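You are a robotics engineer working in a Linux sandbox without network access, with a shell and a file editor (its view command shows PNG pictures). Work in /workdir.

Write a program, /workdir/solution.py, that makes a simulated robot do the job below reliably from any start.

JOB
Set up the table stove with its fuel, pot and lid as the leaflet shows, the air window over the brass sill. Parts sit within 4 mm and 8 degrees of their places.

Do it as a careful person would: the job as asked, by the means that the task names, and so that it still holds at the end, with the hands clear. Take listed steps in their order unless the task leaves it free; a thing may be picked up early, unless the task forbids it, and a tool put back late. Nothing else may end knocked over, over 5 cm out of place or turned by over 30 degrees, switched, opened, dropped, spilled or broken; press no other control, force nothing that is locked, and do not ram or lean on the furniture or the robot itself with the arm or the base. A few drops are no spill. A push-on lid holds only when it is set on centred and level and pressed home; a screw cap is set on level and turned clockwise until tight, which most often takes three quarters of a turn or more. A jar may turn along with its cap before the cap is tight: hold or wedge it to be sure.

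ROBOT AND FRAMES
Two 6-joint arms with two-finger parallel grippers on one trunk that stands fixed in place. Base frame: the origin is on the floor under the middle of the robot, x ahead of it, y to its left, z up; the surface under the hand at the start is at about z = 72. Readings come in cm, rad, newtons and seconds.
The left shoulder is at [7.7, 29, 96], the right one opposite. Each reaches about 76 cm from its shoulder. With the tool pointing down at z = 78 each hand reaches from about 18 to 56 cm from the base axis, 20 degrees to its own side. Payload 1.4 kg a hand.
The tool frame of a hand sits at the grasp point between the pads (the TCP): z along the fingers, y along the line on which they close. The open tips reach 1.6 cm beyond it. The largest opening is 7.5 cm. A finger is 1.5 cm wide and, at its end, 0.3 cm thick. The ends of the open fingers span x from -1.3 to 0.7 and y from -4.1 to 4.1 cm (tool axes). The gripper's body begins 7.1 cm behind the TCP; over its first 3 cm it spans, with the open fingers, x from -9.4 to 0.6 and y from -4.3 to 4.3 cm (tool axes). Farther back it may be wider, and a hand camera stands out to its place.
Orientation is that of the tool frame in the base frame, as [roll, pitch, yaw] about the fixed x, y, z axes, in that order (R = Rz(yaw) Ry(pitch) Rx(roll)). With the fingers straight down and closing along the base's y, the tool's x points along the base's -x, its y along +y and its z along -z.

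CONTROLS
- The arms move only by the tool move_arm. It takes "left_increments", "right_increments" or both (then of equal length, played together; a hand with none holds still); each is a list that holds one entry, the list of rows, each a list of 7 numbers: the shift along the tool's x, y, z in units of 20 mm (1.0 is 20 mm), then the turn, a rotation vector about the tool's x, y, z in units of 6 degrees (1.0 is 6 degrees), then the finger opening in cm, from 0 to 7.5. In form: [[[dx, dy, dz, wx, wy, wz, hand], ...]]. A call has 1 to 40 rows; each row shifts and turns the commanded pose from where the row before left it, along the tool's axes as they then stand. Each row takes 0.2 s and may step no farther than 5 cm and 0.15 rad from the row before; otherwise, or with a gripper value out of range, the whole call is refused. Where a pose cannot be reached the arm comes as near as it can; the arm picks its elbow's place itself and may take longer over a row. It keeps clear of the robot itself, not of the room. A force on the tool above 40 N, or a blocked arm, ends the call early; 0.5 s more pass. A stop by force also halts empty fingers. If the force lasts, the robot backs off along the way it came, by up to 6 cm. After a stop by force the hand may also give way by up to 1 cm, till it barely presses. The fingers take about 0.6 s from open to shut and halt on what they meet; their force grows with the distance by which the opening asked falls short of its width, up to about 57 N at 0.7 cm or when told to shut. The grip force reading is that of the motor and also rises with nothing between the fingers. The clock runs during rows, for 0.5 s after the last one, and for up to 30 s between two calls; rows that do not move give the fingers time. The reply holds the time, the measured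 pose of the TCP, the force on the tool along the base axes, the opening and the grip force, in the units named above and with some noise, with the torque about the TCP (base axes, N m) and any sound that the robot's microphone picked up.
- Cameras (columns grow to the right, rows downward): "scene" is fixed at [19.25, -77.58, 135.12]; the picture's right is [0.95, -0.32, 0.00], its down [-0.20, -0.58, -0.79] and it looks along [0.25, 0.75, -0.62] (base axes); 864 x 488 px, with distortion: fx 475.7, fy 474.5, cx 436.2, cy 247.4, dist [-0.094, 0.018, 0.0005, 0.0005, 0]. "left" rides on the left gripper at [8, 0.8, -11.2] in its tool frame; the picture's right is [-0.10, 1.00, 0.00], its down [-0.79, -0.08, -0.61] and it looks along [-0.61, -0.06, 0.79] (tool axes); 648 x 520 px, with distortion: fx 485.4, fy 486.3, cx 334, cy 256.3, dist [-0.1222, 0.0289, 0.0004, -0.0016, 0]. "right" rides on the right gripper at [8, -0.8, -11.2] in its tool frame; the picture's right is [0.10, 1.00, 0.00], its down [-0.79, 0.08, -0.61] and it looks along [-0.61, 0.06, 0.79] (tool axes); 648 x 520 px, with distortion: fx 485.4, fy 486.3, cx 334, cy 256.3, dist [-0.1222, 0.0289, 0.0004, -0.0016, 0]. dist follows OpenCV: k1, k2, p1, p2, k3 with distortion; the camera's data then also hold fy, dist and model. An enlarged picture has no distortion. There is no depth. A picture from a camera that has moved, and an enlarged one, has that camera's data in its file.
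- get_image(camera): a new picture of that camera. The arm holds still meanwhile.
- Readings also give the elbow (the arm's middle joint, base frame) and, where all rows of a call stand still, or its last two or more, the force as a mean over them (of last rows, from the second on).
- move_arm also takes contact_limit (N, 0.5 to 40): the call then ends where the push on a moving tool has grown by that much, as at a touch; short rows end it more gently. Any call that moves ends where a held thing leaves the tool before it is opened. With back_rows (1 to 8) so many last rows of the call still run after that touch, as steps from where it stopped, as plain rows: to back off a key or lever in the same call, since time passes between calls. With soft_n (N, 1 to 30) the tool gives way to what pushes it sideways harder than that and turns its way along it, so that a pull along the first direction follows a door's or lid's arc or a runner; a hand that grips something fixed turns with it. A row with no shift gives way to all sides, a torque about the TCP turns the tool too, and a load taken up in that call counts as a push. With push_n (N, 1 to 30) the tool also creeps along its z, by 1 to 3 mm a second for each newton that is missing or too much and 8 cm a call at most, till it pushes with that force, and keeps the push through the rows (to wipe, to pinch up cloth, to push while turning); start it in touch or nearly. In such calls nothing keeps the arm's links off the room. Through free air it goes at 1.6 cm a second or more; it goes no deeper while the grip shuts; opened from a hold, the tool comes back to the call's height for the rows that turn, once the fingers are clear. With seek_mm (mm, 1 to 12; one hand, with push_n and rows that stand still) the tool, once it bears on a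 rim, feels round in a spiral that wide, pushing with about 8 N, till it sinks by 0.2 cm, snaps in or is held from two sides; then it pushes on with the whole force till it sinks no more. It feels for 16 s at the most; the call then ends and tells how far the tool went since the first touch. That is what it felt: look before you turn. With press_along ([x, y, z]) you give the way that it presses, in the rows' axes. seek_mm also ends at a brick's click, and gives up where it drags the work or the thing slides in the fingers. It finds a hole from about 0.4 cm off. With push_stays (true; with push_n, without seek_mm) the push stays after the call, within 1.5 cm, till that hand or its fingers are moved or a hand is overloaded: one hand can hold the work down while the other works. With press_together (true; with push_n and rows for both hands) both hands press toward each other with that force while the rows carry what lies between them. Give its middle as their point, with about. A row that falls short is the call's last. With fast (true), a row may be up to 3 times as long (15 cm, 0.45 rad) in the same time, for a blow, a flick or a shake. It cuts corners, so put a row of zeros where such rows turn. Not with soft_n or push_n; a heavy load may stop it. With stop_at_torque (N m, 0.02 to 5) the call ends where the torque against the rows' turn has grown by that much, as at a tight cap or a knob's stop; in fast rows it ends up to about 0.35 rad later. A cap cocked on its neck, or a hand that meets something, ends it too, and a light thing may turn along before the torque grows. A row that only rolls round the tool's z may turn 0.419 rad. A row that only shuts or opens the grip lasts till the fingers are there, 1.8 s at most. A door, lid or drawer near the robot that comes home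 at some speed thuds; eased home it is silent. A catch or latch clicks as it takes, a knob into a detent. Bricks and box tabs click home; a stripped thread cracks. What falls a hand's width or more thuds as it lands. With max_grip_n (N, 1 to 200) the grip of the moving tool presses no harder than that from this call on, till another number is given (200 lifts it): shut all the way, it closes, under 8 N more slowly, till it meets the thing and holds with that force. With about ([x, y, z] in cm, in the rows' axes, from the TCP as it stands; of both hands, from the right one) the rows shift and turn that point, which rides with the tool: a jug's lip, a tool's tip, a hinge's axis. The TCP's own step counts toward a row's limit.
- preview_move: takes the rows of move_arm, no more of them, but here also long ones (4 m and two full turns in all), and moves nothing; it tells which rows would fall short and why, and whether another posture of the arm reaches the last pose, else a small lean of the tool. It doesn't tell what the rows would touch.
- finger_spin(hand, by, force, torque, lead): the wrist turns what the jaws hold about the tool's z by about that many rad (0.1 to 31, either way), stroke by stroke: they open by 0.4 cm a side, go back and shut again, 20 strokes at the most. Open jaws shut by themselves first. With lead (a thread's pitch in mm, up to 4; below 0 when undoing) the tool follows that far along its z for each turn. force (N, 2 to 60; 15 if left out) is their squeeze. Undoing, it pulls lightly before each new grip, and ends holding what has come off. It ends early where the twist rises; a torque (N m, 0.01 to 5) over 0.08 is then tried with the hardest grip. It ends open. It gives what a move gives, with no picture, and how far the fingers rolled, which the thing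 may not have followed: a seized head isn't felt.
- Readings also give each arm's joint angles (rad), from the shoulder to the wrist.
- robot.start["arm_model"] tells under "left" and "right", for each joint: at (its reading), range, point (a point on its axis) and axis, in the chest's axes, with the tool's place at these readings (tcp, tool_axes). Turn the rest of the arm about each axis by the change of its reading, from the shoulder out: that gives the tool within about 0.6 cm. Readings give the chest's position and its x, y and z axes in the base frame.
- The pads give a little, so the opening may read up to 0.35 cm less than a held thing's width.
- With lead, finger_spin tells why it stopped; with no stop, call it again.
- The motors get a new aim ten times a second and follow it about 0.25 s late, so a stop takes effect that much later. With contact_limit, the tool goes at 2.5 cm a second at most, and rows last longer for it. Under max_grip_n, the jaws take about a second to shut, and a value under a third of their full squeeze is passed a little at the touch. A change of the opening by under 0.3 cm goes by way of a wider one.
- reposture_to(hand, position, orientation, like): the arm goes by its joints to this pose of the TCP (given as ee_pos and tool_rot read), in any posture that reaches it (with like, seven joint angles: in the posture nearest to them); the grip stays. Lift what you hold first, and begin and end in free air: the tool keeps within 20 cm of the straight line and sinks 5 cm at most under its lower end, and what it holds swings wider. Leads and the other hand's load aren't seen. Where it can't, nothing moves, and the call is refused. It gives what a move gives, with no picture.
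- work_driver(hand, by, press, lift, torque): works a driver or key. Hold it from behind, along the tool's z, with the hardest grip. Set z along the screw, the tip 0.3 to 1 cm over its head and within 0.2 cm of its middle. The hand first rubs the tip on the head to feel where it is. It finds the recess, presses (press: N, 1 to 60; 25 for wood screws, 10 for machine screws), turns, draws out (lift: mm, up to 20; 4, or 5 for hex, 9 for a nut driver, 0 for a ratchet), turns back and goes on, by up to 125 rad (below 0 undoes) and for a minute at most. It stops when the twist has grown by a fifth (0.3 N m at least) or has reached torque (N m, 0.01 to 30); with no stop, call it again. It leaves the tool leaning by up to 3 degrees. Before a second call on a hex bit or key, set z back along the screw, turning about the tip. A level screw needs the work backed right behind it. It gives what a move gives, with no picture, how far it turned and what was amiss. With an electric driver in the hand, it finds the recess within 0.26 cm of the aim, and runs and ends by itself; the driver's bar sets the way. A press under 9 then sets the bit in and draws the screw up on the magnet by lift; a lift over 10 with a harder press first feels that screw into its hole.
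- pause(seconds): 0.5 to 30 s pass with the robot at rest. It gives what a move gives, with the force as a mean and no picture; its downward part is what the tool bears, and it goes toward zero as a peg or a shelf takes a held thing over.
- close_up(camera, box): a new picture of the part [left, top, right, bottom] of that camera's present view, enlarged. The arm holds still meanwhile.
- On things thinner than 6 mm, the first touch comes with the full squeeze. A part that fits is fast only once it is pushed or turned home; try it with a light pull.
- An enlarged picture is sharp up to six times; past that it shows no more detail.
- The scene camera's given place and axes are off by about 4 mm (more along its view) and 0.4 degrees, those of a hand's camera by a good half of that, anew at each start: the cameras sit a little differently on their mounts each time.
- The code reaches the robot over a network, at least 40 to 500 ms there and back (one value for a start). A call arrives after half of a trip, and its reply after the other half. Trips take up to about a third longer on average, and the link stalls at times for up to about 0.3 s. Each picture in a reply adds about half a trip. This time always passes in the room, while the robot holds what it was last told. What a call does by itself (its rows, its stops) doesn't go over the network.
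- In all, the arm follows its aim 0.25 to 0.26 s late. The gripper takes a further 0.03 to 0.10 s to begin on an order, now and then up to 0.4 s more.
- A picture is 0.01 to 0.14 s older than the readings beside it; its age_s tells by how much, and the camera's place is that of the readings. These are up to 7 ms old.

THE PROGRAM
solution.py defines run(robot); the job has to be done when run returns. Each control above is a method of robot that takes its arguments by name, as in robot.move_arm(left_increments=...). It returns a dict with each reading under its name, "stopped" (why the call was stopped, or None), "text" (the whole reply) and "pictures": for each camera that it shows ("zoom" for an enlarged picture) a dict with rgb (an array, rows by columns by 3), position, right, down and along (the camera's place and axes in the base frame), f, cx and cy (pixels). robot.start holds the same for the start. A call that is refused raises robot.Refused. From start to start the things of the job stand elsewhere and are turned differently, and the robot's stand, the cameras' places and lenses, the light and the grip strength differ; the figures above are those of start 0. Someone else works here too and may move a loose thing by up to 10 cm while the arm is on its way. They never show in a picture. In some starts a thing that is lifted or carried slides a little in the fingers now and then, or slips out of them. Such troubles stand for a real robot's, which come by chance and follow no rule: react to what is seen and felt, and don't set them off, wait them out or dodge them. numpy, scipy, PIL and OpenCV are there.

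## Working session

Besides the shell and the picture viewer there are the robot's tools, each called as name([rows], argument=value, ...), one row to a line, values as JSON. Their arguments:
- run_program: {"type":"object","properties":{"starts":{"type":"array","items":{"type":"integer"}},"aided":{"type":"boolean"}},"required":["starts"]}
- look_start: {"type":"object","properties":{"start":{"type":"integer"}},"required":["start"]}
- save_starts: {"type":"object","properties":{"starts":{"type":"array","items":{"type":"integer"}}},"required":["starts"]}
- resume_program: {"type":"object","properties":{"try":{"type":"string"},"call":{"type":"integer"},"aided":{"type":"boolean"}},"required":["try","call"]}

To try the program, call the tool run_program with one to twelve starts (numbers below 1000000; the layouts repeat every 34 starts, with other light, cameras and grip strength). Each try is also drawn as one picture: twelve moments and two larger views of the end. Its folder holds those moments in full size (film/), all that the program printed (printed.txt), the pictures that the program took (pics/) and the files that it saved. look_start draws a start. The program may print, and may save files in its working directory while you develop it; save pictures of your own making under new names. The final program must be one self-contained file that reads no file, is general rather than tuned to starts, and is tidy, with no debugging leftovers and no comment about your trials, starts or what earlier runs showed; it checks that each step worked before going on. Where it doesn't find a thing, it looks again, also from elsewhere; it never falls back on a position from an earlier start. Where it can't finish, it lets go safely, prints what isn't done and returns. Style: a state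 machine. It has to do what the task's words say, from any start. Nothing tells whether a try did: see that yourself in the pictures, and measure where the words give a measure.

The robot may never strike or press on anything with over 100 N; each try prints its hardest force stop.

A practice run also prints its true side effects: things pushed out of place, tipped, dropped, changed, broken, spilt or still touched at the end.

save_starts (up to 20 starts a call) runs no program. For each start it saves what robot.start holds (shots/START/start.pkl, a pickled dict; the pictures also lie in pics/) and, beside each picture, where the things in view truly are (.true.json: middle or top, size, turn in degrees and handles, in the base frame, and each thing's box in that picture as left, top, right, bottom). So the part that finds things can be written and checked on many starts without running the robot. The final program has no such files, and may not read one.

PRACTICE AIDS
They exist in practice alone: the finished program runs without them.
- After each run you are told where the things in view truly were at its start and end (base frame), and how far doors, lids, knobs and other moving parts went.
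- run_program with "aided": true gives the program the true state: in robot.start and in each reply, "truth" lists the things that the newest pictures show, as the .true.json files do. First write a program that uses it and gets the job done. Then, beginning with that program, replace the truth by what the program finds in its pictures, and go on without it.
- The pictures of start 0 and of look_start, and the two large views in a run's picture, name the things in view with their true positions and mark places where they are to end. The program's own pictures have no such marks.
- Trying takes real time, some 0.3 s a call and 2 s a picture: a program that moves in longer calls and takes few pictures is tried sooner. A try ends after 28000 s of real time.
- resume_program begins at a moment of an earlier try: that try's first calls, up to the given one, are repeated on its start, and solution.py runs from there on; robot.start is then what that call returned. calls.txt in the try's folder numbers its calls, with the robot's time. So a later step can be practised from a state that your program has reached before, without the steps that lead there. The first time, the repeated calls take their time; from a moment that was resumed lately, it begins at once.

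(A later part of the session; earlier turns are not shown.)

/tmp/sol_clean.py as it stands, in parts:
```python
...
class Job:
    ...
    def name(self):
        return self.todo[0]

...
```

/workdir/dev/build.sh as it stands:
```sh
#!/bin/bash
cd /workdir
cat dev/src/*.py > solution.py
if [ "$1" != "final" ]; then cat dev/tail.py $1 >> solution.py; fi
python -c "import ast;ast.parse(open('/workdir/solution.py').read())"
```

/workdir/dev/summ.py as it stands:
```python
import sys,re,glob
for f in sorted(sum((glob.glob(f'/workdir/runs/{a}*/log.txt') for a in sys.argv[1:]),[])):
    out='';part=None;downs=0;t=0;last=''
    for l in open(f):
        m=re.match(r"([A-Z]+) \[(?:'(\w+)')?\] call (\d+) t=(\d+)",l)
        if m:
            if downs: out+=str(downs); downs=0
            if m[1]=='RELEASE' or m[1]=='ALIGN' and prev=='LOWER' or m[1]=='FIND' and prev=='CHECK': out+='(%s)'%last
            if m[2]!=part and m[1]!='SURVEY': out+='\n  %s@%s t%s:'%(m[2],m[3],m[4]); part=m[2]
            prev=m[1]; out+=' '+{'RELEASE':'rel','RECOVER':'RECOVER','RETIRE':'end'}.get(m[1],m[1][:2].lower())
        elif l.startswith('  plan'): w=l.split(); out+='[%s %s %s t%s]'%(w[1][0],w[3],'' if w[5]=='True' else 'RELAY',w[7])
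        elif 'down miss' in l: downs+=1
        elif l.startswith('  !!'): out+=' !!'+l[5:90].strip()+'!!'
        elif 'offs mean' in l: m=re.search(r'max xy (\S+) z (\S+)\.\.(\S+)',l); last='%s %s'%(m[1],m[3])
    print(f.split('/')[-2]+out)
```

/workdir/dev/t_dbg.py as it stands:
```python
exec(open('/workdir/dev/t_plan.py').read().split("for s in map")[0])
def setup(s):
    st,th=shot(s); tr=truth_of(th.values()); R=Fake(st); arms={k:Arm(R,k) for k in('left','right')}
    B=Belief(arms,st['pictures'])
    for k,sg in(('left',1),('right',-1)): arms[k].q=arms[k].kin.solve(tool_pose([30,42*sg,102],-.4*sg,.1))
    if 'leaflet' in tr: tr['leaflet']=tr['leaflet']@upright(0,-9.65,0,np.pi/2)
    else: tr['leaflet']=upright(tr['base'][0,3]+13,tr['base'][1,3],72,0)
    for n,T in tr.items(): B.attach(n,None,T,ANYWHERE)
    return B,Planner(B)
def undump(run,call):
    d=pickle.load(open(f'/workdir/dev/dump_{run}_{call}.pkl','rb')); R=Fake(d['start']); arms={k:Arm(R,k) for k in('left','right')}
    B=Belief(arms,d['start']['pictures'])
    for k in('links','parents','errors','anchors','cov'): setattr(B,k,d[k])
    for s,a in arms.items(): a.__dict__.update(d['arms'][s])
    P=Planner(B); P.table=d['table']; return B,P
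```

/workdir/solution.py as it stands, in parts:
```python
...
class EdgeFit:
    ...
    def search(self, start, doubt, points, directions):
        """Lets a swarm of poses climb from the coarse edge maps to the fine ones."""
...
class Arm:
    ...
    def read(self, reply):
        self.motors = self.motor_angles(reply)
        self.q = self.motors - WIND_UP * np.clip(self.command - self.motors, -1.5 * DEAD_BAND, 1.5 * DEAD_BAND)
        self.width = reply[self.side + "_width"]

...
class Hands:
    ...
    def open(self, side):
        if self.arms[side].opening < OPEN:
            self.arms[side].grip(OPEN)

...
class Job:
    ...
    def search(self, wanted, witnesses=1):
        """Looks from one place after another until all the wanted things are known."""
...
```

run_program(starts=[1,2,4,5,14,16,18,13], aided=true)

```text
start 1: the program ran to its end; ended at 588 s after 281 calls; force stops 0; side effects: none; picture: runs/022_start1/film.png
truly, at the start (base frame, cm): slate stove base middle [54.3, -4.7, 74.3], turned -90.0 degrees; round ash pan middle [37.2, 17.3, 72.9], turned -59.0 degrees; brass fire cup middle [35.7, 27.4, 73.5], turned 92.0 degrees; blue fuel tablet middle [53.0, 33.8, 73.2], turned 114.0 degrees; clay stove middle [53.3, 15.9, 76.1], turned -108.0 degrees; iron cross trivet middle [34.3, -4.4, 72.8], turned -45.0 degrees; black stew pot middle [55.5, -24.6, 74.9], turned -89.0 degrees; wooden pot lid middle [37.4, -31.3, 73.9], turned -103.0 degrees
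truly, at the end (base frame, cm): slate stove base middle [54.3, -4.7, 74.3], turned -90.0 degrees; round ash pan middle [54.4, -4.7, 74.5], turned -59.0 degrees; brass fire cup middle [54.4, -4.7, 76.9], turned 108.0 degrees; blue fuel tablet middle [54.5, -4.7, 78.6], turned 115.0 degrees; clay stove middle [54.3, -4.7, 77.7], turned -89.0 degrees; iron cross trivet middle [54.3, -4.7, 81.8], turned -89.0 degrees; black stew pot middle [54.2, -4.8, 84.8], turned -87.0 degrees; wooden pot lid middle [54.2, -4.7, 88.8], turned -90.0 degrees
The stove is set up.

start 2: the program ran to its end; ended at 669 s after 297 calls; force stops 0; side effects: none; picture: runs/022_start2/film.png
truly, at the start (base frame, cm): slate stove base middle [46.1, -10.1, 74.3], turned -93.0 degrees; round ash pan middle [27.5, -10.1, 72.9], turned -38.0 degrees; brass fire cup middle [21.9, 15.7, 73.5], turned 140.0 degrees; blue fuel tablet middle [34.2, 20.9, 73.2], turned 105.0 degrees; clay stove middle [45.8, 19.8, 76.1], turned 94.0 degrees; iron cross trivet middle [24.8, -25.3, 72.8], turned -86.0 degrees; black stew pot middle [46.9, -37.4, 74.9], turned -1.0 degrees; wooden pot lid middle [29.1, -42.6, 73.9], turned -6.0 degrees; leaflet middle [68.1, -3.4, 85.3], turned -89.0 degrees
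truly, at the end (base frame, cm): slate stove base middle [46.1, -10.1, 74.3], turned -93.0 degrees; brass fire cup middle [46.1, -10.1, 76.9], turned 91.0 degrees; blue fuel tablet middle [46.2, -10.0, 78.6], turned 101.0 degrees; clay stove middle [46.1, -10.2, 77.7], turned -93.0 degrees; iron cross trivet middle [46.0, -10.1, 81.8], turned -2.0 degrees; black stew pot middle [45.9, -10.2, 84.8], turned -4.0 degrees; wooden pot lid middle [46.0, -10.1, 88.8], turned 87.0 degrees
The stove is set up.

start 4: the program ran to its end; ended at 601 s after 259 calls; force stops 0; side effects: none; picture: runs/022_start4/film.png
truly, at the start (base frame, cm): slate stove base middle [52.0, -6.0, 74.3], turned -90.0 degrees; round ash pan middle [32.3, 12.4, 72.9], turned -73.0 degrees; brass fire cup middle [32.8, 23.7, 73.5], turned -170.0 degrees; blue fuel tablet middle [61.3, 29.2, 73.2], turned -1.0 degrees; clay stove middle [49.6, 14.6, 76.1], turned -19.0 degrees; iron cross trivet middle [34.8, -11.3, 72.8], turned -45.0 degrees; black stew pot middle [58.6, -31.3, 74.9], turned -93.0 degrees; wooden pot lid middle [40.3, -33.1, 73.9], turned -5.0 degrees
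truly, at the end (base frame, cm): slate stove base middle [52.0, -6.0, 74.3], turned -90.0 degrees; round ash pan middle [52.0, -6.1, 74.5], turned -74.0 degrees; brass fire cup middle [52.0, -6.0, 76.9], turned 175.0 degrees; blue fuel tablet middle [52.1, -5.9, 78.6], turned -16.0 degrees; clay stove middle [52.0, -6.1, 77.7], turned -90.0 degrees; iron cross trivet middle [52.1, -6.1, 81.8], turned -90.0 degrees; black stew pot middle [52.0, -6.2, 84.8], turned -96.0 degrees; wooden pot lid middle [51.9, -6.2, 88.8], turned 90.0 degrees
The stove is set up.

start 5: the program ran to its end; ended at 576 s after 282 calls; force stops 0; side effects: none; picture: runs/022_start5/film.png
truly, at the start (base frame, cm): slate stove base middle [47.8, 2.5, 74.3], turned -96.0 degrees; round ash pan middle [27.9, 20.0, 72.9], turned 175.0 degrees; brass fire cup middle [31.6, 30.8, 73.5], turned 45.0 degrees; blue fuel tablet middle [27.3, 42.9, 73.2], turned -117.0 degrees; clay stove middle [43.2, 20.5, 76.1], turned -85.0 degrees; iron cross trivet middle [29.9, -0.5, 72.8], turned -54.0 degrees; black stew pot middle [52.3, -19.0, 74.9], turned -94.0 degrees; wooden pot lid middle [31.3, -21.7, 73.9], turned -111.0 degrees; leaflet middle [73.0, 6.9, 85.3], turned -93.0 degrees
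truly, at the end (base frame, cm): slate stove base middle [47.8, 2.5, 74.3], turned -96.0 degrees; round ash pan middle [47.8, 2.4, 74.5], turned 157.0 degrees; brass fire cup middle [47.8, 2.4, 76.9], turned 56.0 degrees; blue fuel tablet middle [47.9, 2.5, 78.6], turned -121.0 degrees; clay stove middle [47.9, 2.4, 77.7], turned -95.0 degrees; iron cross trivet middle [47.9, 2.5, 81.8], turned -5.0 degrees; black stew pot middle [47.9, 2.4, 84.8], turned -96.0 degrees; wooden pot lid middle [47.9, 2.5, 88.8], turned -95.0 degrees
The stove is set up.

start 14: the program ran to its end; ended at 674 s after 298 calls; force stops 0; side effects: none; picture: runs/022_start14/film.png
truly, at the start (base frame, cm): slate stove base middle [46.4, -9.3, 74.3], turned -97.0 degrees; round ash pan middle [31.7, 16.4, 72.9], turned -100.0 degrees; brass fire cup middle [39.0, 29.5, 73.5], turned 10.0 degrees; blue fuel tablet middle [31.2, 29.0, 73.2], turned -115.0 degrees; clay stove middle [48.9, 14.7, 76.1], turned -130.0 degrees; iron cross trivet middle [28.6, -3.1, 72.8], turned 90.0 degrees; black stew pot middle [52.9, -28.3, 74.9], turned -88.0 degrees; wooden pot lid middle [30.6, -32.1, 73.9], turned 42.0 degrees
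truly, at the end (base frame, cm): slate stove base middle [46.4, -9.3, 74.3], turned -97.0 degrees; round ash pan middle [46.5, -9.3, 74.5], turned -108.0 degrees; brass fire cup middle [46.5, -9.3, 76.9], turned 2.0 degrees; blue fuel tablet middle [46.6, -9.2, 78.6], turned -94.0 degrees; clay stove middle [46.4, -9.3, 77.7], turned -97.0 degrees; iron cross trivet middle [46.5, -9.3, 81.8], turned 83.0 degrees; black stew pot middle [46.4, -9.3, 84.8], turned -83.0 degrees; wooden pot lid middle [46.4, -9.3, 88.8], turned 83.0 degrees
Trouble in GRASP: the pot is not in view
The stove is set up.

start 16: the program ran to its end; ended at 1141 s after 408 calls; force stops 0; side effects: none; picture: runs/022_start16/film.png
truly, at the start (base frame, cm): slate stove base middle [53.9, -4.4, 74.3], turned -87.0 degrees; round ash pan middle [35.3, 13.7, 72.9], turned -87.0 degrees; brass fire cup middle [38.4, 31.5, 73.5], turned -4.0 degrees; blue fuel tablet middle [44.9, 18.7, 73.2], turned 23.0 degrees; clay stove middle [56.8, 20.3, 76.1], turned 107.0 degrees; iron cross trivet middle [33.9, -8.5, 72.8], turned -47.0 degrees; black stew pot middle [58.2, -26.2, 74.9], turned -179.0 degrees; wooden pot lid middle [38.7, -30.9, 73.9], turned -136.0 degrees
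truly, at the end (base frame, cm): slate stove base middle [53.9, -4.4, 74.3], turned -87.0 degrees; round ash pan middle [53.9, -4.4, 74.5], turned -100.0 degrees; brass fire cup middle [54.0, -4.4, 76.9], turned 13.0 degrees; blue fuel tablet middle [54.1, -4.3, 78.6], turned 26.0 degrees; clay stove middle [54.0, -4.5, 77.7], turned -87.0 degrees; iron cross trivet middle [54.0, -4.5, 81.8], turned -87.0 degrees; black stew pot middle [54.1, -4.6, 84.8], turned -180.0 degrees; wooden pot lid middle [54.1, -4.6, 88.8], turned -88.0 degrees
Trouble in CARRY: stopped in row 10 (right hand): the held thing left the tool; the commanded pose is now the measured one
The stove is set up.

start 18: the program ran to its end; ended at 794 s after 367 calls; force stops 0; side effects: none; picture: runs/022_start18/film.png
truly, at the start (base frame, cm): slate stove base middle [43.9, 1.7, 74.3], turned -97.0 degrees; round ash pan middle [31.9, 21.0, 72.9], turned 79.0 degrees; brass fire cup middle [22.2, 36.1, 73.5], turned 52.0 degrees; blue fuel tablet middle [31.8, 33.1, 73.2], turned -175.0 degrees; clay stove middle [47.5, 26.9, 76.1], turned 115.0 degrees; iron cross trivet middle [25.0, -5.0, 72.8], turned -48.0 degrees; black stew pot middle [47.0, -18.4, 74.9], turned -80.0 degrees; wooden pot lid middle [28.7, -24.6, 73.9], turned 13.0 degrees
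truly, at the end (base frame, cm): slate stove base middle [43.9, 1.7, 74.3], turned -97.0 degrees; round ash pan middle [44.0, 1.7, 74.5], turned 71.0 degrees; brass fire cup middle [43.9, 1.7, 76.9], turned 74.0 degrees; blue fuel tablet middle [43.8, 1.8, 78.6], turned -168.0 degrees; clay stove middle [43.9, 1.7, 77.7], turned -98.0 degrees; iron cross trivet middle [43.9, 1.7, 81.8], turned -7.0 degrees; black stew pot middle [43.9, 1.7, 84.8], turned -96.0 degrees; wooden pot lid middle [43.9, 1.8, 88.8], turned 83.0 degrees
Trouble in CARRY: stopped in row 12 (right hand): the held thing left the tool; the commanded pose is now the measured one
Trouble in CARRY: the lid has slid in the fingers
The stove is set up.

start 13: the program ran to its end; ended at 824 s after 349 calls; force stops 0; side effects: none; picture: runs/022_start13/film.png
truly, at the start (base frame, cm): slate stove base middle [51.7, -26.3, 74.3], turned -88.0 degrees; round ash pan middle [32.8, -2.2, 72.9], turned -113.0 degrees; brass fire cup middle [29.3, 13.0, 73.5], turned -10.0 degrees; blue fuel tablet middle [37.4, 18.4, 73.2], turned 8.0 degrees; clay stove middle [53.7, 9.8, 76.1], turned 95.0 degrees; iron cross trivet middle [31.5, -20.2, 72.8], turned -43.0 degrees; black stew pot middle [51.9, -46.9, 74.9], turned -162.0 degrees; wooden pot lid middle [31.8, -43.7, 73.9], turned -74.0 degrees; leaflet middle [74.8, -23.4, 85.3], turned -95.0 degrees
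truly, at the end (base frame, cm): slate stove base middle [51.7, -26.3, 74.3], turned -88.0 degrees; round ash pan middle [51.7, -26.3, 74.5], turned -112.0 degrees; brass fire cup middle [51.7, -26.4, 76.9], turned -39.0 degrees; blue fuel tablet middle [51.9, -26.4, 78.6], turned -6.0 degrees; clay stove middle [51.7, -26.3, 77.7], turned -88.0 degrees; iron cross trivet middle [51.7, -26.3, 81.8], turned -88.0 degrees; black stew pot middle [51.7, -26.4, 84.8], turned -160.0 degrees; wooden pot lid middle [51.6, -26.3, 88.8], turned -88.0 degrees
The stove is set up.
```

```bash
cd /workdir; python dev/summ.py 022_start16 022_start18 022_start14 022_start13 022_start2
```

```text
022_start13 wa su fi
  pan@17 t50: pl[r 0.21  t15] re gr1 li ca al3 lo(0.12 2.69) al3 lo(0.06 -0.01) rel ch(0.06 -0.01) fi
  cup@60 t140: pl[r 0.25  t20] re gr1 li ca al5 lo(0.23 -0.03) al2 lo(0.23 -0.05) al8 lo(0.21 -0.03) rel ch(0.21 -0.03) fi
  tablet@121 t286: pl[r 0.65  t35] re gr3 li ca al4 lo(0.10 -0.02) al5 lo(0.13 -0.01) rel ch(0.13 -0.01) fi
  stove@173 t409: pl[l 2.07 RELAY t25] re gr2 li ca al3 lo(0.12 0.81) rel ch(0.12 0.81) fi pl[r 0.57  t20] re gr1 li ca al3 lo(0.11 0.03) rel ch(0.11 0.03) fi
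  trivet@238 t554: pl[r 0.57  t20] re gr1 li ca al5 lo(0.07 0.06) rel ch(0.07 0.06) fi
  pot@273 t636: pl[r 0.24  t25] re gr2 li ca al3 lo(0.05 -0.05) rel ch(0.05 -0.05) fi
  lid@308 t715: pl[r 6.44  t0] re gr1 li ca al4 lo(0.04 0.10) rel ch(0.04 0.10) fi re end
022_start14 wa su fi
  pan@11 t28: pl[r 0.33  t25] re gr1 li ca al4 lo(0.07 -0.06) rel ch(0.07 -0.06) fi
  cup@45 t102: pl[l 0.86  t30] re gr1 li ca al4 lo(0.04 0.04) rel ch(0.04 0.04) fi
  tablet@81 t180: pl[l 1.01  t35] re gr1 li ca al4 lo(0.39 0.13) al2 lo(0.34 0.14) rel ch(0.34 0.14) fi
  stove@126 t278: pl[l 0.79  t35] re gr1 li ca al4 lo(0.09 0.08) rel ch(0.09 0.08) fi
  trivet@161 t350: pl[r 1.09  t5] re gr1 li ca al6 lo(0.06 0.05) rel ch(0.06 0.05) fi
  pot@197 t431: pl[r 0.16  t20] re gr !!Setback the pot is not in view!! RECOVER fi pl[r 0.25  t20] re fi pl[r 0.17  t20] re gr1 li ca al4 lo(0.06 -0.10) rel ch(0.06 -0.10) fi
  lid@256 t569: pl[r 1.61  t20] re gr1 li ca al5 lo(0.03 0.14) rel ch(0.03 0.14) fi re end
022_start16 wa su fi
  pan@11 t31: pl[r 0.49  t30] re gr1 li ca al3 lo(0.03 -0.01) rel ch(0.03 -0.01) fi
  cup@44 t110: pl[l 1.16  t40] re gr1 li ca al4 lo(0.30 -0.06) al2 lo(0.42 -0.06) al3 lo(0.34 -0.06) al3 lo(0.32 -0.06) rel ch(0.32 -0.06) fi
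  tablet@109 t269: pl[l 0.98  t40] re gr1 li ca al5 lo(0.23 0.10) rel ch(0.23 0.10) fi
  stove@144 t357: pl[l 2.95 RELAY t20] re gr1 li ca al3 lo(0.09 0.51) rel ch(0.09 0.51) fi pl[l 1.31  t40] re gr1 li ca al3 lo(0.10 0.05) rel ch(0.10 0.05) fi
  trivet@209 t523: pl[r 0.89  t35] re gr RECOVER fi pl[r 0.69  t30] re gr1 li ca !!Interrupted stopped in row 10 (right hand): the held thing left the tool; the command!! RECOVER fi pl[r 0.69  t30] re gr1 li ca al2 lo(0.07 0.05) rel ch(0.07 0.05) fi
  pot@278 t800: pl[r 0.41  t25] re gr1 li ca al8 lo(0.08 -0.06) al4 lo(0.13 0.05) rel ch(0.13 0.05) fi
  lid@327 t926: pl[r 4.98 RELAY t35] re gr1 li ca al3 lo(0.06 0.15) rel ch(0.06 0.15) fi pl[r 3.05  t60] re gr2 li ca al4 lo(0.06 0.11) rel ch(0.06 0.11) fi re end
022_start18 wa su fi
  pan@13 t34: pl[l 0.34  t15] re gr RECOVER fi pl[r 0.73  t25] re gr2 li ca al3 lo(0.07 -0.03) rel ch(0.07 -0.03) fi
  cup@59 t127: pl[l 2.17  t20] re gr1 li ca al2 lo(0.08 0.04) rel ch(0.08 0.04) fi
  tablet@93 t195: pl[l 0.43  t20] re gr1 li ca al6 lo(0.06 -0.02) rel ch(0.06 -0.02) fi
  stove@129 t273: pl[l 1.90 RELAY t20] re gr2 li ca al3 lo(0.04 0.61) rel ch(0.04 0.61) fi pl[l 0.44  t20] re gr1 li ca al2 lo(0.08 0.04) rel ch(0.08 0.04) fi
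  trivet@195 t407: pl[l 1.44  t20] re gr1 li ca al4 lo(0.07 0.05) rel ch(0.07 0.05) fi
  pot@229 t473: pl[r 0.25  t20] re gr1 li ca !!Interrupted stopped in row 12 (right hand): the held thing left the tool; the command!! RECOVER fi pl[r 0.26  t20] re gr1 li ca al4 lo(0.07 -0.02) rel ch(0.07 -0.02) fi
  lid@285 t616: pl[r 5.61 RELAY t15] re gr2 li ca !!Setback the lid has slid in the fingers!! RECOVER ca al3 lo(0.13 0.55) rel ch(0.13 0.55) fi pl[r 1.85  t25] re gr2 li ca al3 lo(0.15 0.07) rel ch(0.15 0.07) fi re end
022_start2 wa su fi
  pan@13 t37: pl[r 0.32  t15] re gr RECOVER fi pl[r 0.17  t15] re gr1 li ca al3 lo(0.05 0.00) rel ch(0.05 0.00) fi
  cup@56 t138: pl[r 2.42  t20] re gr2 li ca al6 lo(0.05 0.00) rel ch(0.05 0.00) fi
  tablet@94 t226: pl[r 0.78  t35] re gr2 li ca al2 lo(0.14 -0.02) rel ch(0.14 -0.02) fi
  stove@128 t301: pl[l 1.93 RELAY t20] re gr1 li ca al2 lo(0.06 0.59) rel ch(0.06 0.59) fi pl[r 0.49  t20] re gr1 li ca al4 lo(0.12 -0.02) rel ch(0.12 -0.02) fi
  trivet@191 t436: pl[r 2.14  t15] re gr1 li ca al3 lo(0.06 0.07) rel ch(0.06 0.07) fi
  pot@224 t506: pl[r 0.21  t20] re gr1 li ca al2 lo(0.04 -0.09) rel ch(0.04 -0.09) fi
  lid@256 t572: pl[r 3.70  t15] re gr1 li ca al2 lo(0.03 0.14) rel ch(0.03 0.14) fi re end
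```

View /workdir/runs/022_start18/film.png

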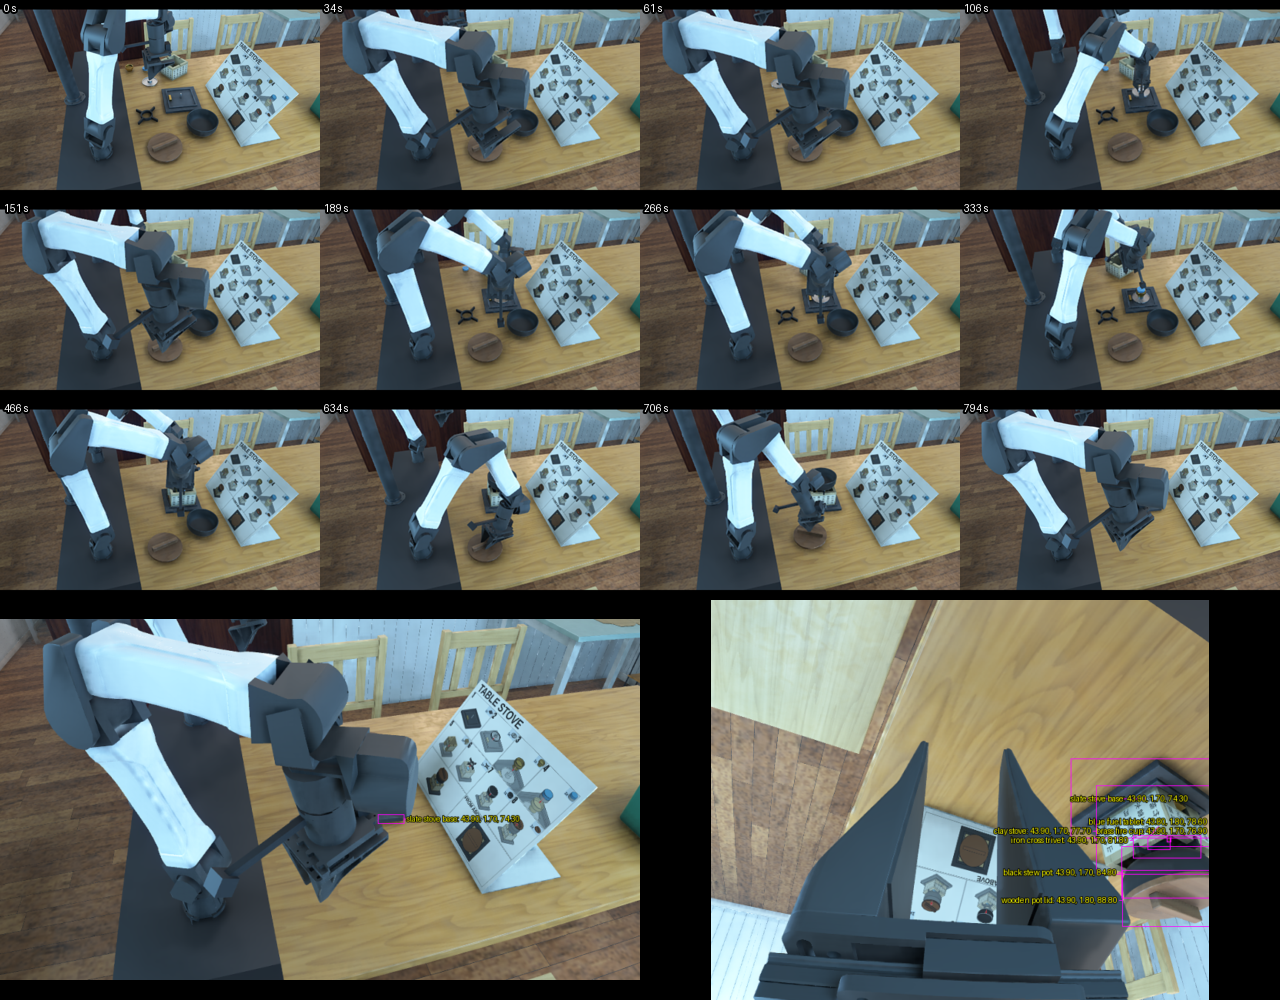

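```bash
cd /workdir; cp -r dev/src dev/old/src_022; cat dev/t_stress.py; awk 'length>120 {print FILENAME": "FNR": "length}' dev/src/*.py; python -m pyflakes --version 2>&1 | head -1
```

```text
"""t_stress.py seed0 seed1: plans whole jobs on perturbed layouts"""
exec(open('/workdir/dev/t_dbg.py').read())
def perturbed(seed):
    rng=np.random.default_rng(seed); s=seed%20; B,P=setup(s); note=''
    for k in B.arms:
        B.errors[k,'fixed'][:]=rng.normal(size=6)*JOINT_ERROR*.8
        B.arms[k].q=B.arms[k].kin.solve(PARKED[k])
    if seed>=20:
        d=np.r_[rng.uniform(-3,3),rng.uniform(-4,4),0]; far=max(B.pose(n)[0,3] for n in ('base','pot','stove')); near=min(B.pose(n)[0,3] for n in ORDER)
        d[0]=np.clip(d[0],21-near,59.5-far)
        for n in B.things(): B.links[n]=shift(d)@B.links[n]
        for n in('stove','trivet','lid'): B.links[n]=B.links[n]@upright(0,0,0,rng.uniform(-3.2,3.2) if n!='stove' else rng.integers(4)*np.pi/2+rng.uniform(-.2,.2))
    P.note_table()
    return B,P,rng
def nudge_thing(B,P,rng,n):
    old=B.links[n]
    for _ in range(30):
        a,r=rng.uniform(0,6.3),rng.uniform(3,10); T=shift([r*np.cos(a),r*np.sin(a),0])@old
        if 21<T[0,3]<59 and abs(T[1,3])<48 and P.gap(moved(T,part_balls(PARTS[n])),P.obstacles({n}))>1.0: B.links[n]=T; return True
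if __name__=='__main__':
  for seed in range(int(sys.argv[1]),int(sys.argv[2])):
    B,P,rng=perturbed(seed); t0=time.time(); out=[]; mv=rng.choice(ORDER)
    for n in ORDER:
        m='*' if n==mv and seed>=20 and nudge_thing(B,P,rng,n) else ''
        T=B.pose(n); p=P.plan(n,()); o=n[:2]+m+' '+(desc(B,p,T) if p else 'NONE(%.0f,%.0f,%.0f)'%(*T[:2,3],yaw_of(T)/DEG))
        if p and not p.final:
            p2=P.transfer(n,p.goal,P.seats(n,True)); o+='>'+desc(B,p2,p.goal); last=p2
        else: last=p
        if last and lean_of(last.goal)>.01: o+=' L%.0f'%(lean_of(last.goal)/DEG)
        out.append(o)
        sup=PARTS[n].seat.support; B.attach(n,sup,inverse(B.pose(sup))@P.seats(n)[0],SET_DOWN)
    print(seed,'%.0fs'%(time.time()-t0),B.pose('base')[:2,3].round(),'|'.join(out),flush=True)
dev/src/e_parts.py: 136: 123
dev/src/g_eyes.py: 258: 121
dev/src/h_plan.py: 21: 123
dev/src/h_plan.py: 89: 127
dev/src/h_plan.py: 121: 129
dev/src/h_plan.py: 132: 122
dev/src/j_job.py: 203: 126
dev/src/j_job.py: 242: 121
dev/src/j_job.py: 265: 121
python3.13: No module named pyflakes
```

```bash
cd /workdir; cat dev/ed.py; cat > dev/t_unused.py <<'E'
import ast,collections,re
src=open('/workdir/solution.py').read(); tree=ast.parse(src)
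loads=collections.Counter()
for n in ast.walk(tree):
    if isinstance(n,ast.Name) and isinstance(n.ctx,ast.Load): loads[n.id]+=1
    if isinstance(n,ast.Attribute) and isinstance(n.ctx,ast.Load): loads[n.attr]+=1
for n in ast.walk(tree):
    if isinstance(n,(ast.FunctionDef,ast.ClassDef)) and not loads[n.name] and not n.name.startswith(('__','on_')): print('def',n.name,n.lineno)
    if isinstance(n,ast.Name) and isinstance(n.ctx,ast.Store) and not loads[n.id] and n.id!='_': print('name',n.id,n.lineno)
    if isinstance(n,ast.Attribute) and isinstance(n.ctx,ast.Store) and not loads[n.attr]: print('attr',n.attr,n.lineno)
    if isinstance(n,(ast.Import,ast.ImportFrom)):
        for a in n.names:
            if not loads[a.asname or a.name]: print('import',a.name)
    if isinstance(n,ast.FunctionDef):
        used={m.id for m in ast.walk(n) if isinstance(m,ast.Name) and isinstance(m.ctx,ast.Load)}
        for a in n.args.args:
            if a.arg not in used and a.arg!='self': print('arg',n.name,a.arg,n.lineno)
        for m in ast.walk(n):
            if isinstance(m,ast.Name) and isinstance(m.ctx,ast.Store) and m.id not in used and m.id!='_': print('local',n.name,m.id,m.lineno)
# defaults never overridden
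calls=collections.defaultdict(list)
for n in ast.walk(tree):
    if isinstance(n,ast.Call):
        f=n.func; calls[f.attr if isinstance(f,ast.Attribute) else getattr(f,'id','')].append(n)
for n in ast.walk(tree):
    if isinstance(n,ast.FunctionDef) and n.args.defaults and not n.name.startswith('__'):
        args=[a.arg for a in n.args.args if a.arg!='self']
        for i in range(len(args)-len(n.args.defaults),len(args)):
            over=[len(c.args)>i or any(k.arg in(args[i],None) for k in c.keywords) or any(isinstance(a,ast.Starred) for a in c.args) for c in calls[n.name]]
            if not any(over): print('default never overridden',n.name,args[i])
            if all(over): print('default never used',n.name,args[i])
for i,l in enumerate(src.split('\n'),1):
    if len(l)>120: print('long',i,len(l))
    if re.search(r'\b(trial|debug|start \d|earlier run|TODO)\b',l,re.I): print('word',i,l)
E
dev/build.sh final; python dev/t_unused.py
```

```text
def sub(f,*pairs):
    p='/workdir/dev/'+f if f.startswith('tail') else '/workdir/dev/src/'+f; s=open(p).read()
    for a,b in zip(pairs[::2],pairs[1::2]):
        assert s.count(a)==1,(f,a,s.count(a)); s=s.replace(a,b)
    open(p,'w').write(s)
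def between(f,a,b,new):
    p='/workdir/dev/src/'+f; s=open(p).read(); assert s.count(a)==1,(a,s.count(a)); i=s.index(a); j=s.index(b,i+len(a)) if b else len(s)
    open(p,'w').write(s[:i]+new+s[j:])
arg outline eye 241
default never used pose rot
default never overridden wrap period
default never overridden contrast_peaks most
default never used hide but
default never used picture points
default never used route name
default never used route carried
default never used viewpoints bearing
default never used viewpoints other_goal
default never used viewpoints sight
long 882 123
long 1323 121
long 1471 123
long 1539 127
long 1571 129
long 1582 122
word 1926         self.todo, self.name, self.plan, self.watcher = list(ORDER), None, None, None
word 1938         print("Not done: " + ", ".join(self.todo) if self.todo else "The stove is set up.")
word 2028         right = [self.sits_right(name, slack if name in self.todo else 1.6) for name in ORDER]
word 2029         self.todo = ORDER[(right + [False]).index(False):]
long 2089 126
word 2126         if not self.todo:
long 2128 121
word 2128         in_the_way = [name for name in self.todo[1:] if name not in self.eyes.missing and not self.belief.on_table(name)]
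word 2129         name = in_the_way[-1] if in_the_way else self.todo[0]
word 2138         planning = self.planner.plan if self.name == self.todo[0] else self.planner.take_off
long 2151 121
word 2264         return State.FIND if self.todo else State.RETIRE
word 2285         if (self.carries >= MOST_CARRIES or not self.holds_firmly() or self.todo[0] != self.name
```

```bash
cd /workdir; export OMP_NUM_THREADS=1 OPENBLAS_NUM_THREADS=1; (timeout 500 python dev/t_stress.py 20 40 > /tmp/s1.txt 2>&1 &); timeout 500 python dev/t_stress.py 40 60 > /tmp/s2.txt 2>&1; sleep 20; cat /tmp/s1.txt /tmp/s2.txt | cut -c1-250
```

```text
20 1s [53. -7.] pa* r t25 c0.3|cu r t40 c0.9|ta l t40 c1.0|st l t50 c2.1|tr r t25 c1.0|po r t25 c0.3|li r t35 c4.5>l t55 c2.1
21 1s [57. -7.] pa r t35 c0.7|cu r t45 c1.5|ta l t45 c1.4|st l t20 c2.6>r t35 c0.7|tr r t35 c0.9|po* r t30 c0.6|li r t40 c6.3>r t70 c4.0
22 0s [ 46. -11.] pa r t15 c0.3|cu* r t25 c0.4|ta r t35 c0.7|st l t35 c1.2|tr r t-15 c2.6|po r t20 c0.2|li r t25 c1.6
23 18s [40. -6.] pa r t-20 c2.3|cu l t20 c0.5|ta* l t50 c6.9|st l t25 c0.5|tr r t-5 c4.1|po r t20 c0.1|li r t10 c3.9
24 0s [49. -4.] pa r t25 c0.3|cu l t30 c0.9|ta l t30 c0.5|st l t25 c0.7|tr* l t35 c2.3|po r t25 c0.3|li r t40 c2.1
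25 1s [47.  5.] pa r t30 c0.6|cu* l t20 c0.5|ta l t20 c0.6|st l t25 c0.9|tr l t20 c0.3|po r t25 c0.4|li r t40 c3.7
26 1s [46.  2.] pa r t30 c0.5|cu* l t20 c1.1|ta l t20 c0.3|st l t20 c0.5|tr l t20 c0.3|po r t25 c0.3|li r t35 c3.2
27 1s [59. -2.] pa r t35 c1.0|cu l t45 c1.4|ta* r t40 c0.9|st l t50 c2.1|tr r t40 c1.4|po r t35 c0.9|li r t40 c8.0>r t75 c4.6
28 2s [56. -6.] pa r t40 c1.0|cu r t40 c1.1|ta l t45 c1.4|st l t25 c2.8>r t35 c0.8|tr r t35 c0.8|po r t30 c0.5|li* r t35 c6.6>l t70 c3.4
29 0s [53. -6.] pa r t25 c0.4|cu r t25 c0.4|ta r t40 c1.1|st l t45 c1.6|tr* r t25 c0.7|po r t25 c0.3|li r t35 c1.1
30 1s [ 57. -11.] pa r t30 c0.5|cu r t35 c0.6|ta r t45 c1.6|st* r t40 c1.1|tr r t30 c0.8|po r t25 c0.4|li r t35 c6.3>l t75 c4.2
31 0s [ 45. -12.] pa r t20 c0.1|cu r t30 c0.5|ta* l t35 c0.8|st l t35 c0.9|tr r t20 c0.9|po r t20 c0.2|li r t-10 c2.4
32 2s [43. -3.] pa r t15 c1.9|cu l t20 c0.8|ta* l t20 c1.6|st l t20 c0.8|tr l t20 c1.1|po r t20 c0.2|li r t15 c6.5
33 2s [ 49. -28.] pa* r t15 c0.4|cu r t20 c0.2|ta r t30 c0.5|st l t20 c2.0>r t20 c0.6|tr r t15 c0.7|po r t20 c0.2|li r t5 c2.9
34 2s [ 48. -12.] pa r t25 c0.3|cu l t40 c1.2|ta r t40 c1.1|st l t20 c2.3>r t30 c0.7|tr r t20 c0.4|po r t20 c0.3|li* r t30 c3.3
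35 5s [43. -3.] pa* l t20 c0.6|cu l t20 c0.6|ta l t20 c0.4|st l t20 c0.6|tr l t-15 c4.3|po r t20 c0.2|li r t-15 c4.9>l t35 c1.2
36 1s [55. -1.] pa r t35 c0.7|cu* l t35 c0.8|ta l t35 c0.8|st l t50 c2.4|tr r t35 c0.8|po r t30 c0.5|li r t40 c5.3>l t60 c3.0
37 1s [48. -3.] pa r t20 c0.2|cu r t35 c0.8|ta l t25 c0.5|st l t25 c0.6|tr* r t20 c0.7|po r t20 c0.2|li r t-25 c3.2
38 2s [43.  2.] pa l t15 c0.3|cu l t-25 c2.4|ta* l t15 c1.8|st l t15 c1.8>l t20 c0.4|tr l t35 c1.4|po r t20 c0.2|li l t45 c2.7
39 1s [ 51. -14.] pa r t20 c0.1|cu* r t25 c0.2|ta r t40 c1.0|st r t35 c0.8|tr r t20 c0.4|po r t20 c0.2|li r t35 c3.2
40 1s [51. -7.] pa r t20 c0.3|cu r t35 c0.7|ta* l t35 c0.8|st l t20 c2.4>r t30 c0.9|tr r t25 c0.7|po r t25 c0.3|li r t30 c4.0>l t55 c2.1
41 0s [53. -5.] pa r t30 c0.6|cu l t35 c1.1|ta l t40 c0.9|st l t40 c0.9|tr* r t25 c0.6|po r t25 c0.4|li r t-30 c3.9
42 5s [47. -8.] pa r t15 c0.3|cu l t-15 c2.8>r t20 c0.3|ta r t40 c1.0|st* l t30 c0.6|tr l t35 c1.1|po r t20 c0.2|li r t20 c4.1
43 2s [41. -8.] pa r t-25 c2.6|cu l t20 c0.6|ta* r t30 c1.7|st l t20 c1.3|tr r t-10 c2.8|po r t20 c0.1|li r t-15 c4.0>l t35 c1.0
44 2s [53. -3.] pa r t30 c0.6|cu l t35 c1.0|ta l t35 c0.7|st l t20 c2.3>l t35 c0.9|tr r t30 c0.7|po* r t25 c0.4|li r t45 c3.4
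45 1s [49.  3.] pa r t30 c0.5|cu l t20 c0.5|ta l t25 c0.5|st l t15 c2.6|tr l t25 c0.4|po r t25 c0.3|li* r t35 c8.5>r t45 c1.4
46 25s [41. -1.] pa l t-20 c2.3|cu l t-15 c2.0|ta* l t20 c0.2|st l t20 c0.3|tr r t-15 c4.7|po r t20 c0.2|li r t-15 c5.7>l t30 c0.9
47 1s [57. -3.] pa r t35 c0.8|cu l t40 c1.0|ta r t40 c1.0|st l t45 c1.6|tr* l t40 c1.1|po r t30 c0.6|li r t40 c7.8>l t65 c3.7
48 1s [54. -4.] pa r t40 c1.1|cu* r t35 c0.8|ta l t40 c0.9|st l t40 c1.5|tr r t30 c0.7|po r t30 c0.5|li l t50 c5.4
49 2s [50. -7.] pa r t20 c0.2|cu r t-20 c2.6|ta r t35 c0.8|st l t20 c2.1>r t25 c0.6|tr l t35 c0.8|po r t25 c0.3|li* r t30 c1.0
50 1s [ 54. -13.] pa* r t20 c0.3|cu r t25 c0.4|ta r t40 c1.0|st r t50 c2.9|tr r t25 c0.6|po r t25 c0.3|li r t45 c4.0
51 8s [42. -8.] pa r t20 c0.5|cu r t30 c0.8|ta* l t25 c0.7|st l t25 c1.0|tr r t-15 c4.8|po r t20 c0.2|li r t-20 c4.0
52 24s [40. -9.] pa r t-25 c3.2|cu l t-15 c2.4|ta l t-10 c3.9>r t20 c0.2|st l t15 c2.0>r t20 c0.4|tr r t-15 c4.8|po r t20 c0.2|li* r t20 c1.2
53 2s [ 52. -25.] pa r t20 c0.1|cu* r t25 c0.3|ta r t35 c0.7|st l t20 c1.9>r t25 c0.3|tr r t20 c0.5|po r t20 c0.3|li r t-10 c5.4
54 0s [ 44. -12.] pa r t20 c0.2|cu l t30 c1.0|ta r t40 c1.1|st l t35 c0.8|tr r t15 c0.5|po* r t20 c0.2|li r t15 c2.8
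55 7s [42. -0.] pa* l t20 c1.2|cu l t20 c0.2|ta l t15 c0.3|st l t15 c1.8>l t20 c0.3|tr r t-15 c11.1>r t-15 c3.3|po r t20 c0.2|li r t-20 c5.0>l t30 c0.9
56 1s [55. -8.] pa r t25 c0.4|cu l t45 c1.6|ta r t40 c0.8|st l t50 c2.0|tr r t30 c0.7|po* r t25 c0.3|li r t35 c5.4>l t70 c3.3
57 1s [52.  4.] pa l t25 c0.5|cu l t25 c0.7|ta l t25 c0.4|st* l t15 c3.0|tr l t25 c0.7|po r t30 c0.6|li r t40 c4.4>l t45 c1.7
58 5s [47.  1.] pa l t20 c0.3|cu* l t-30 c4.9|ta l t20 c0.4|st l t25 c1.0|tr r t25 c0.5|po r t25 c0.3|li r t35 c3.3
59 0s [ 50. -12.] pa r t20 c0.2|cu r t30 c0.5|ta l t40 c1.2|st l t50 c2.0|tr r t20 c0.4|po* r t20 c0.2|li r t35 c2.5
```

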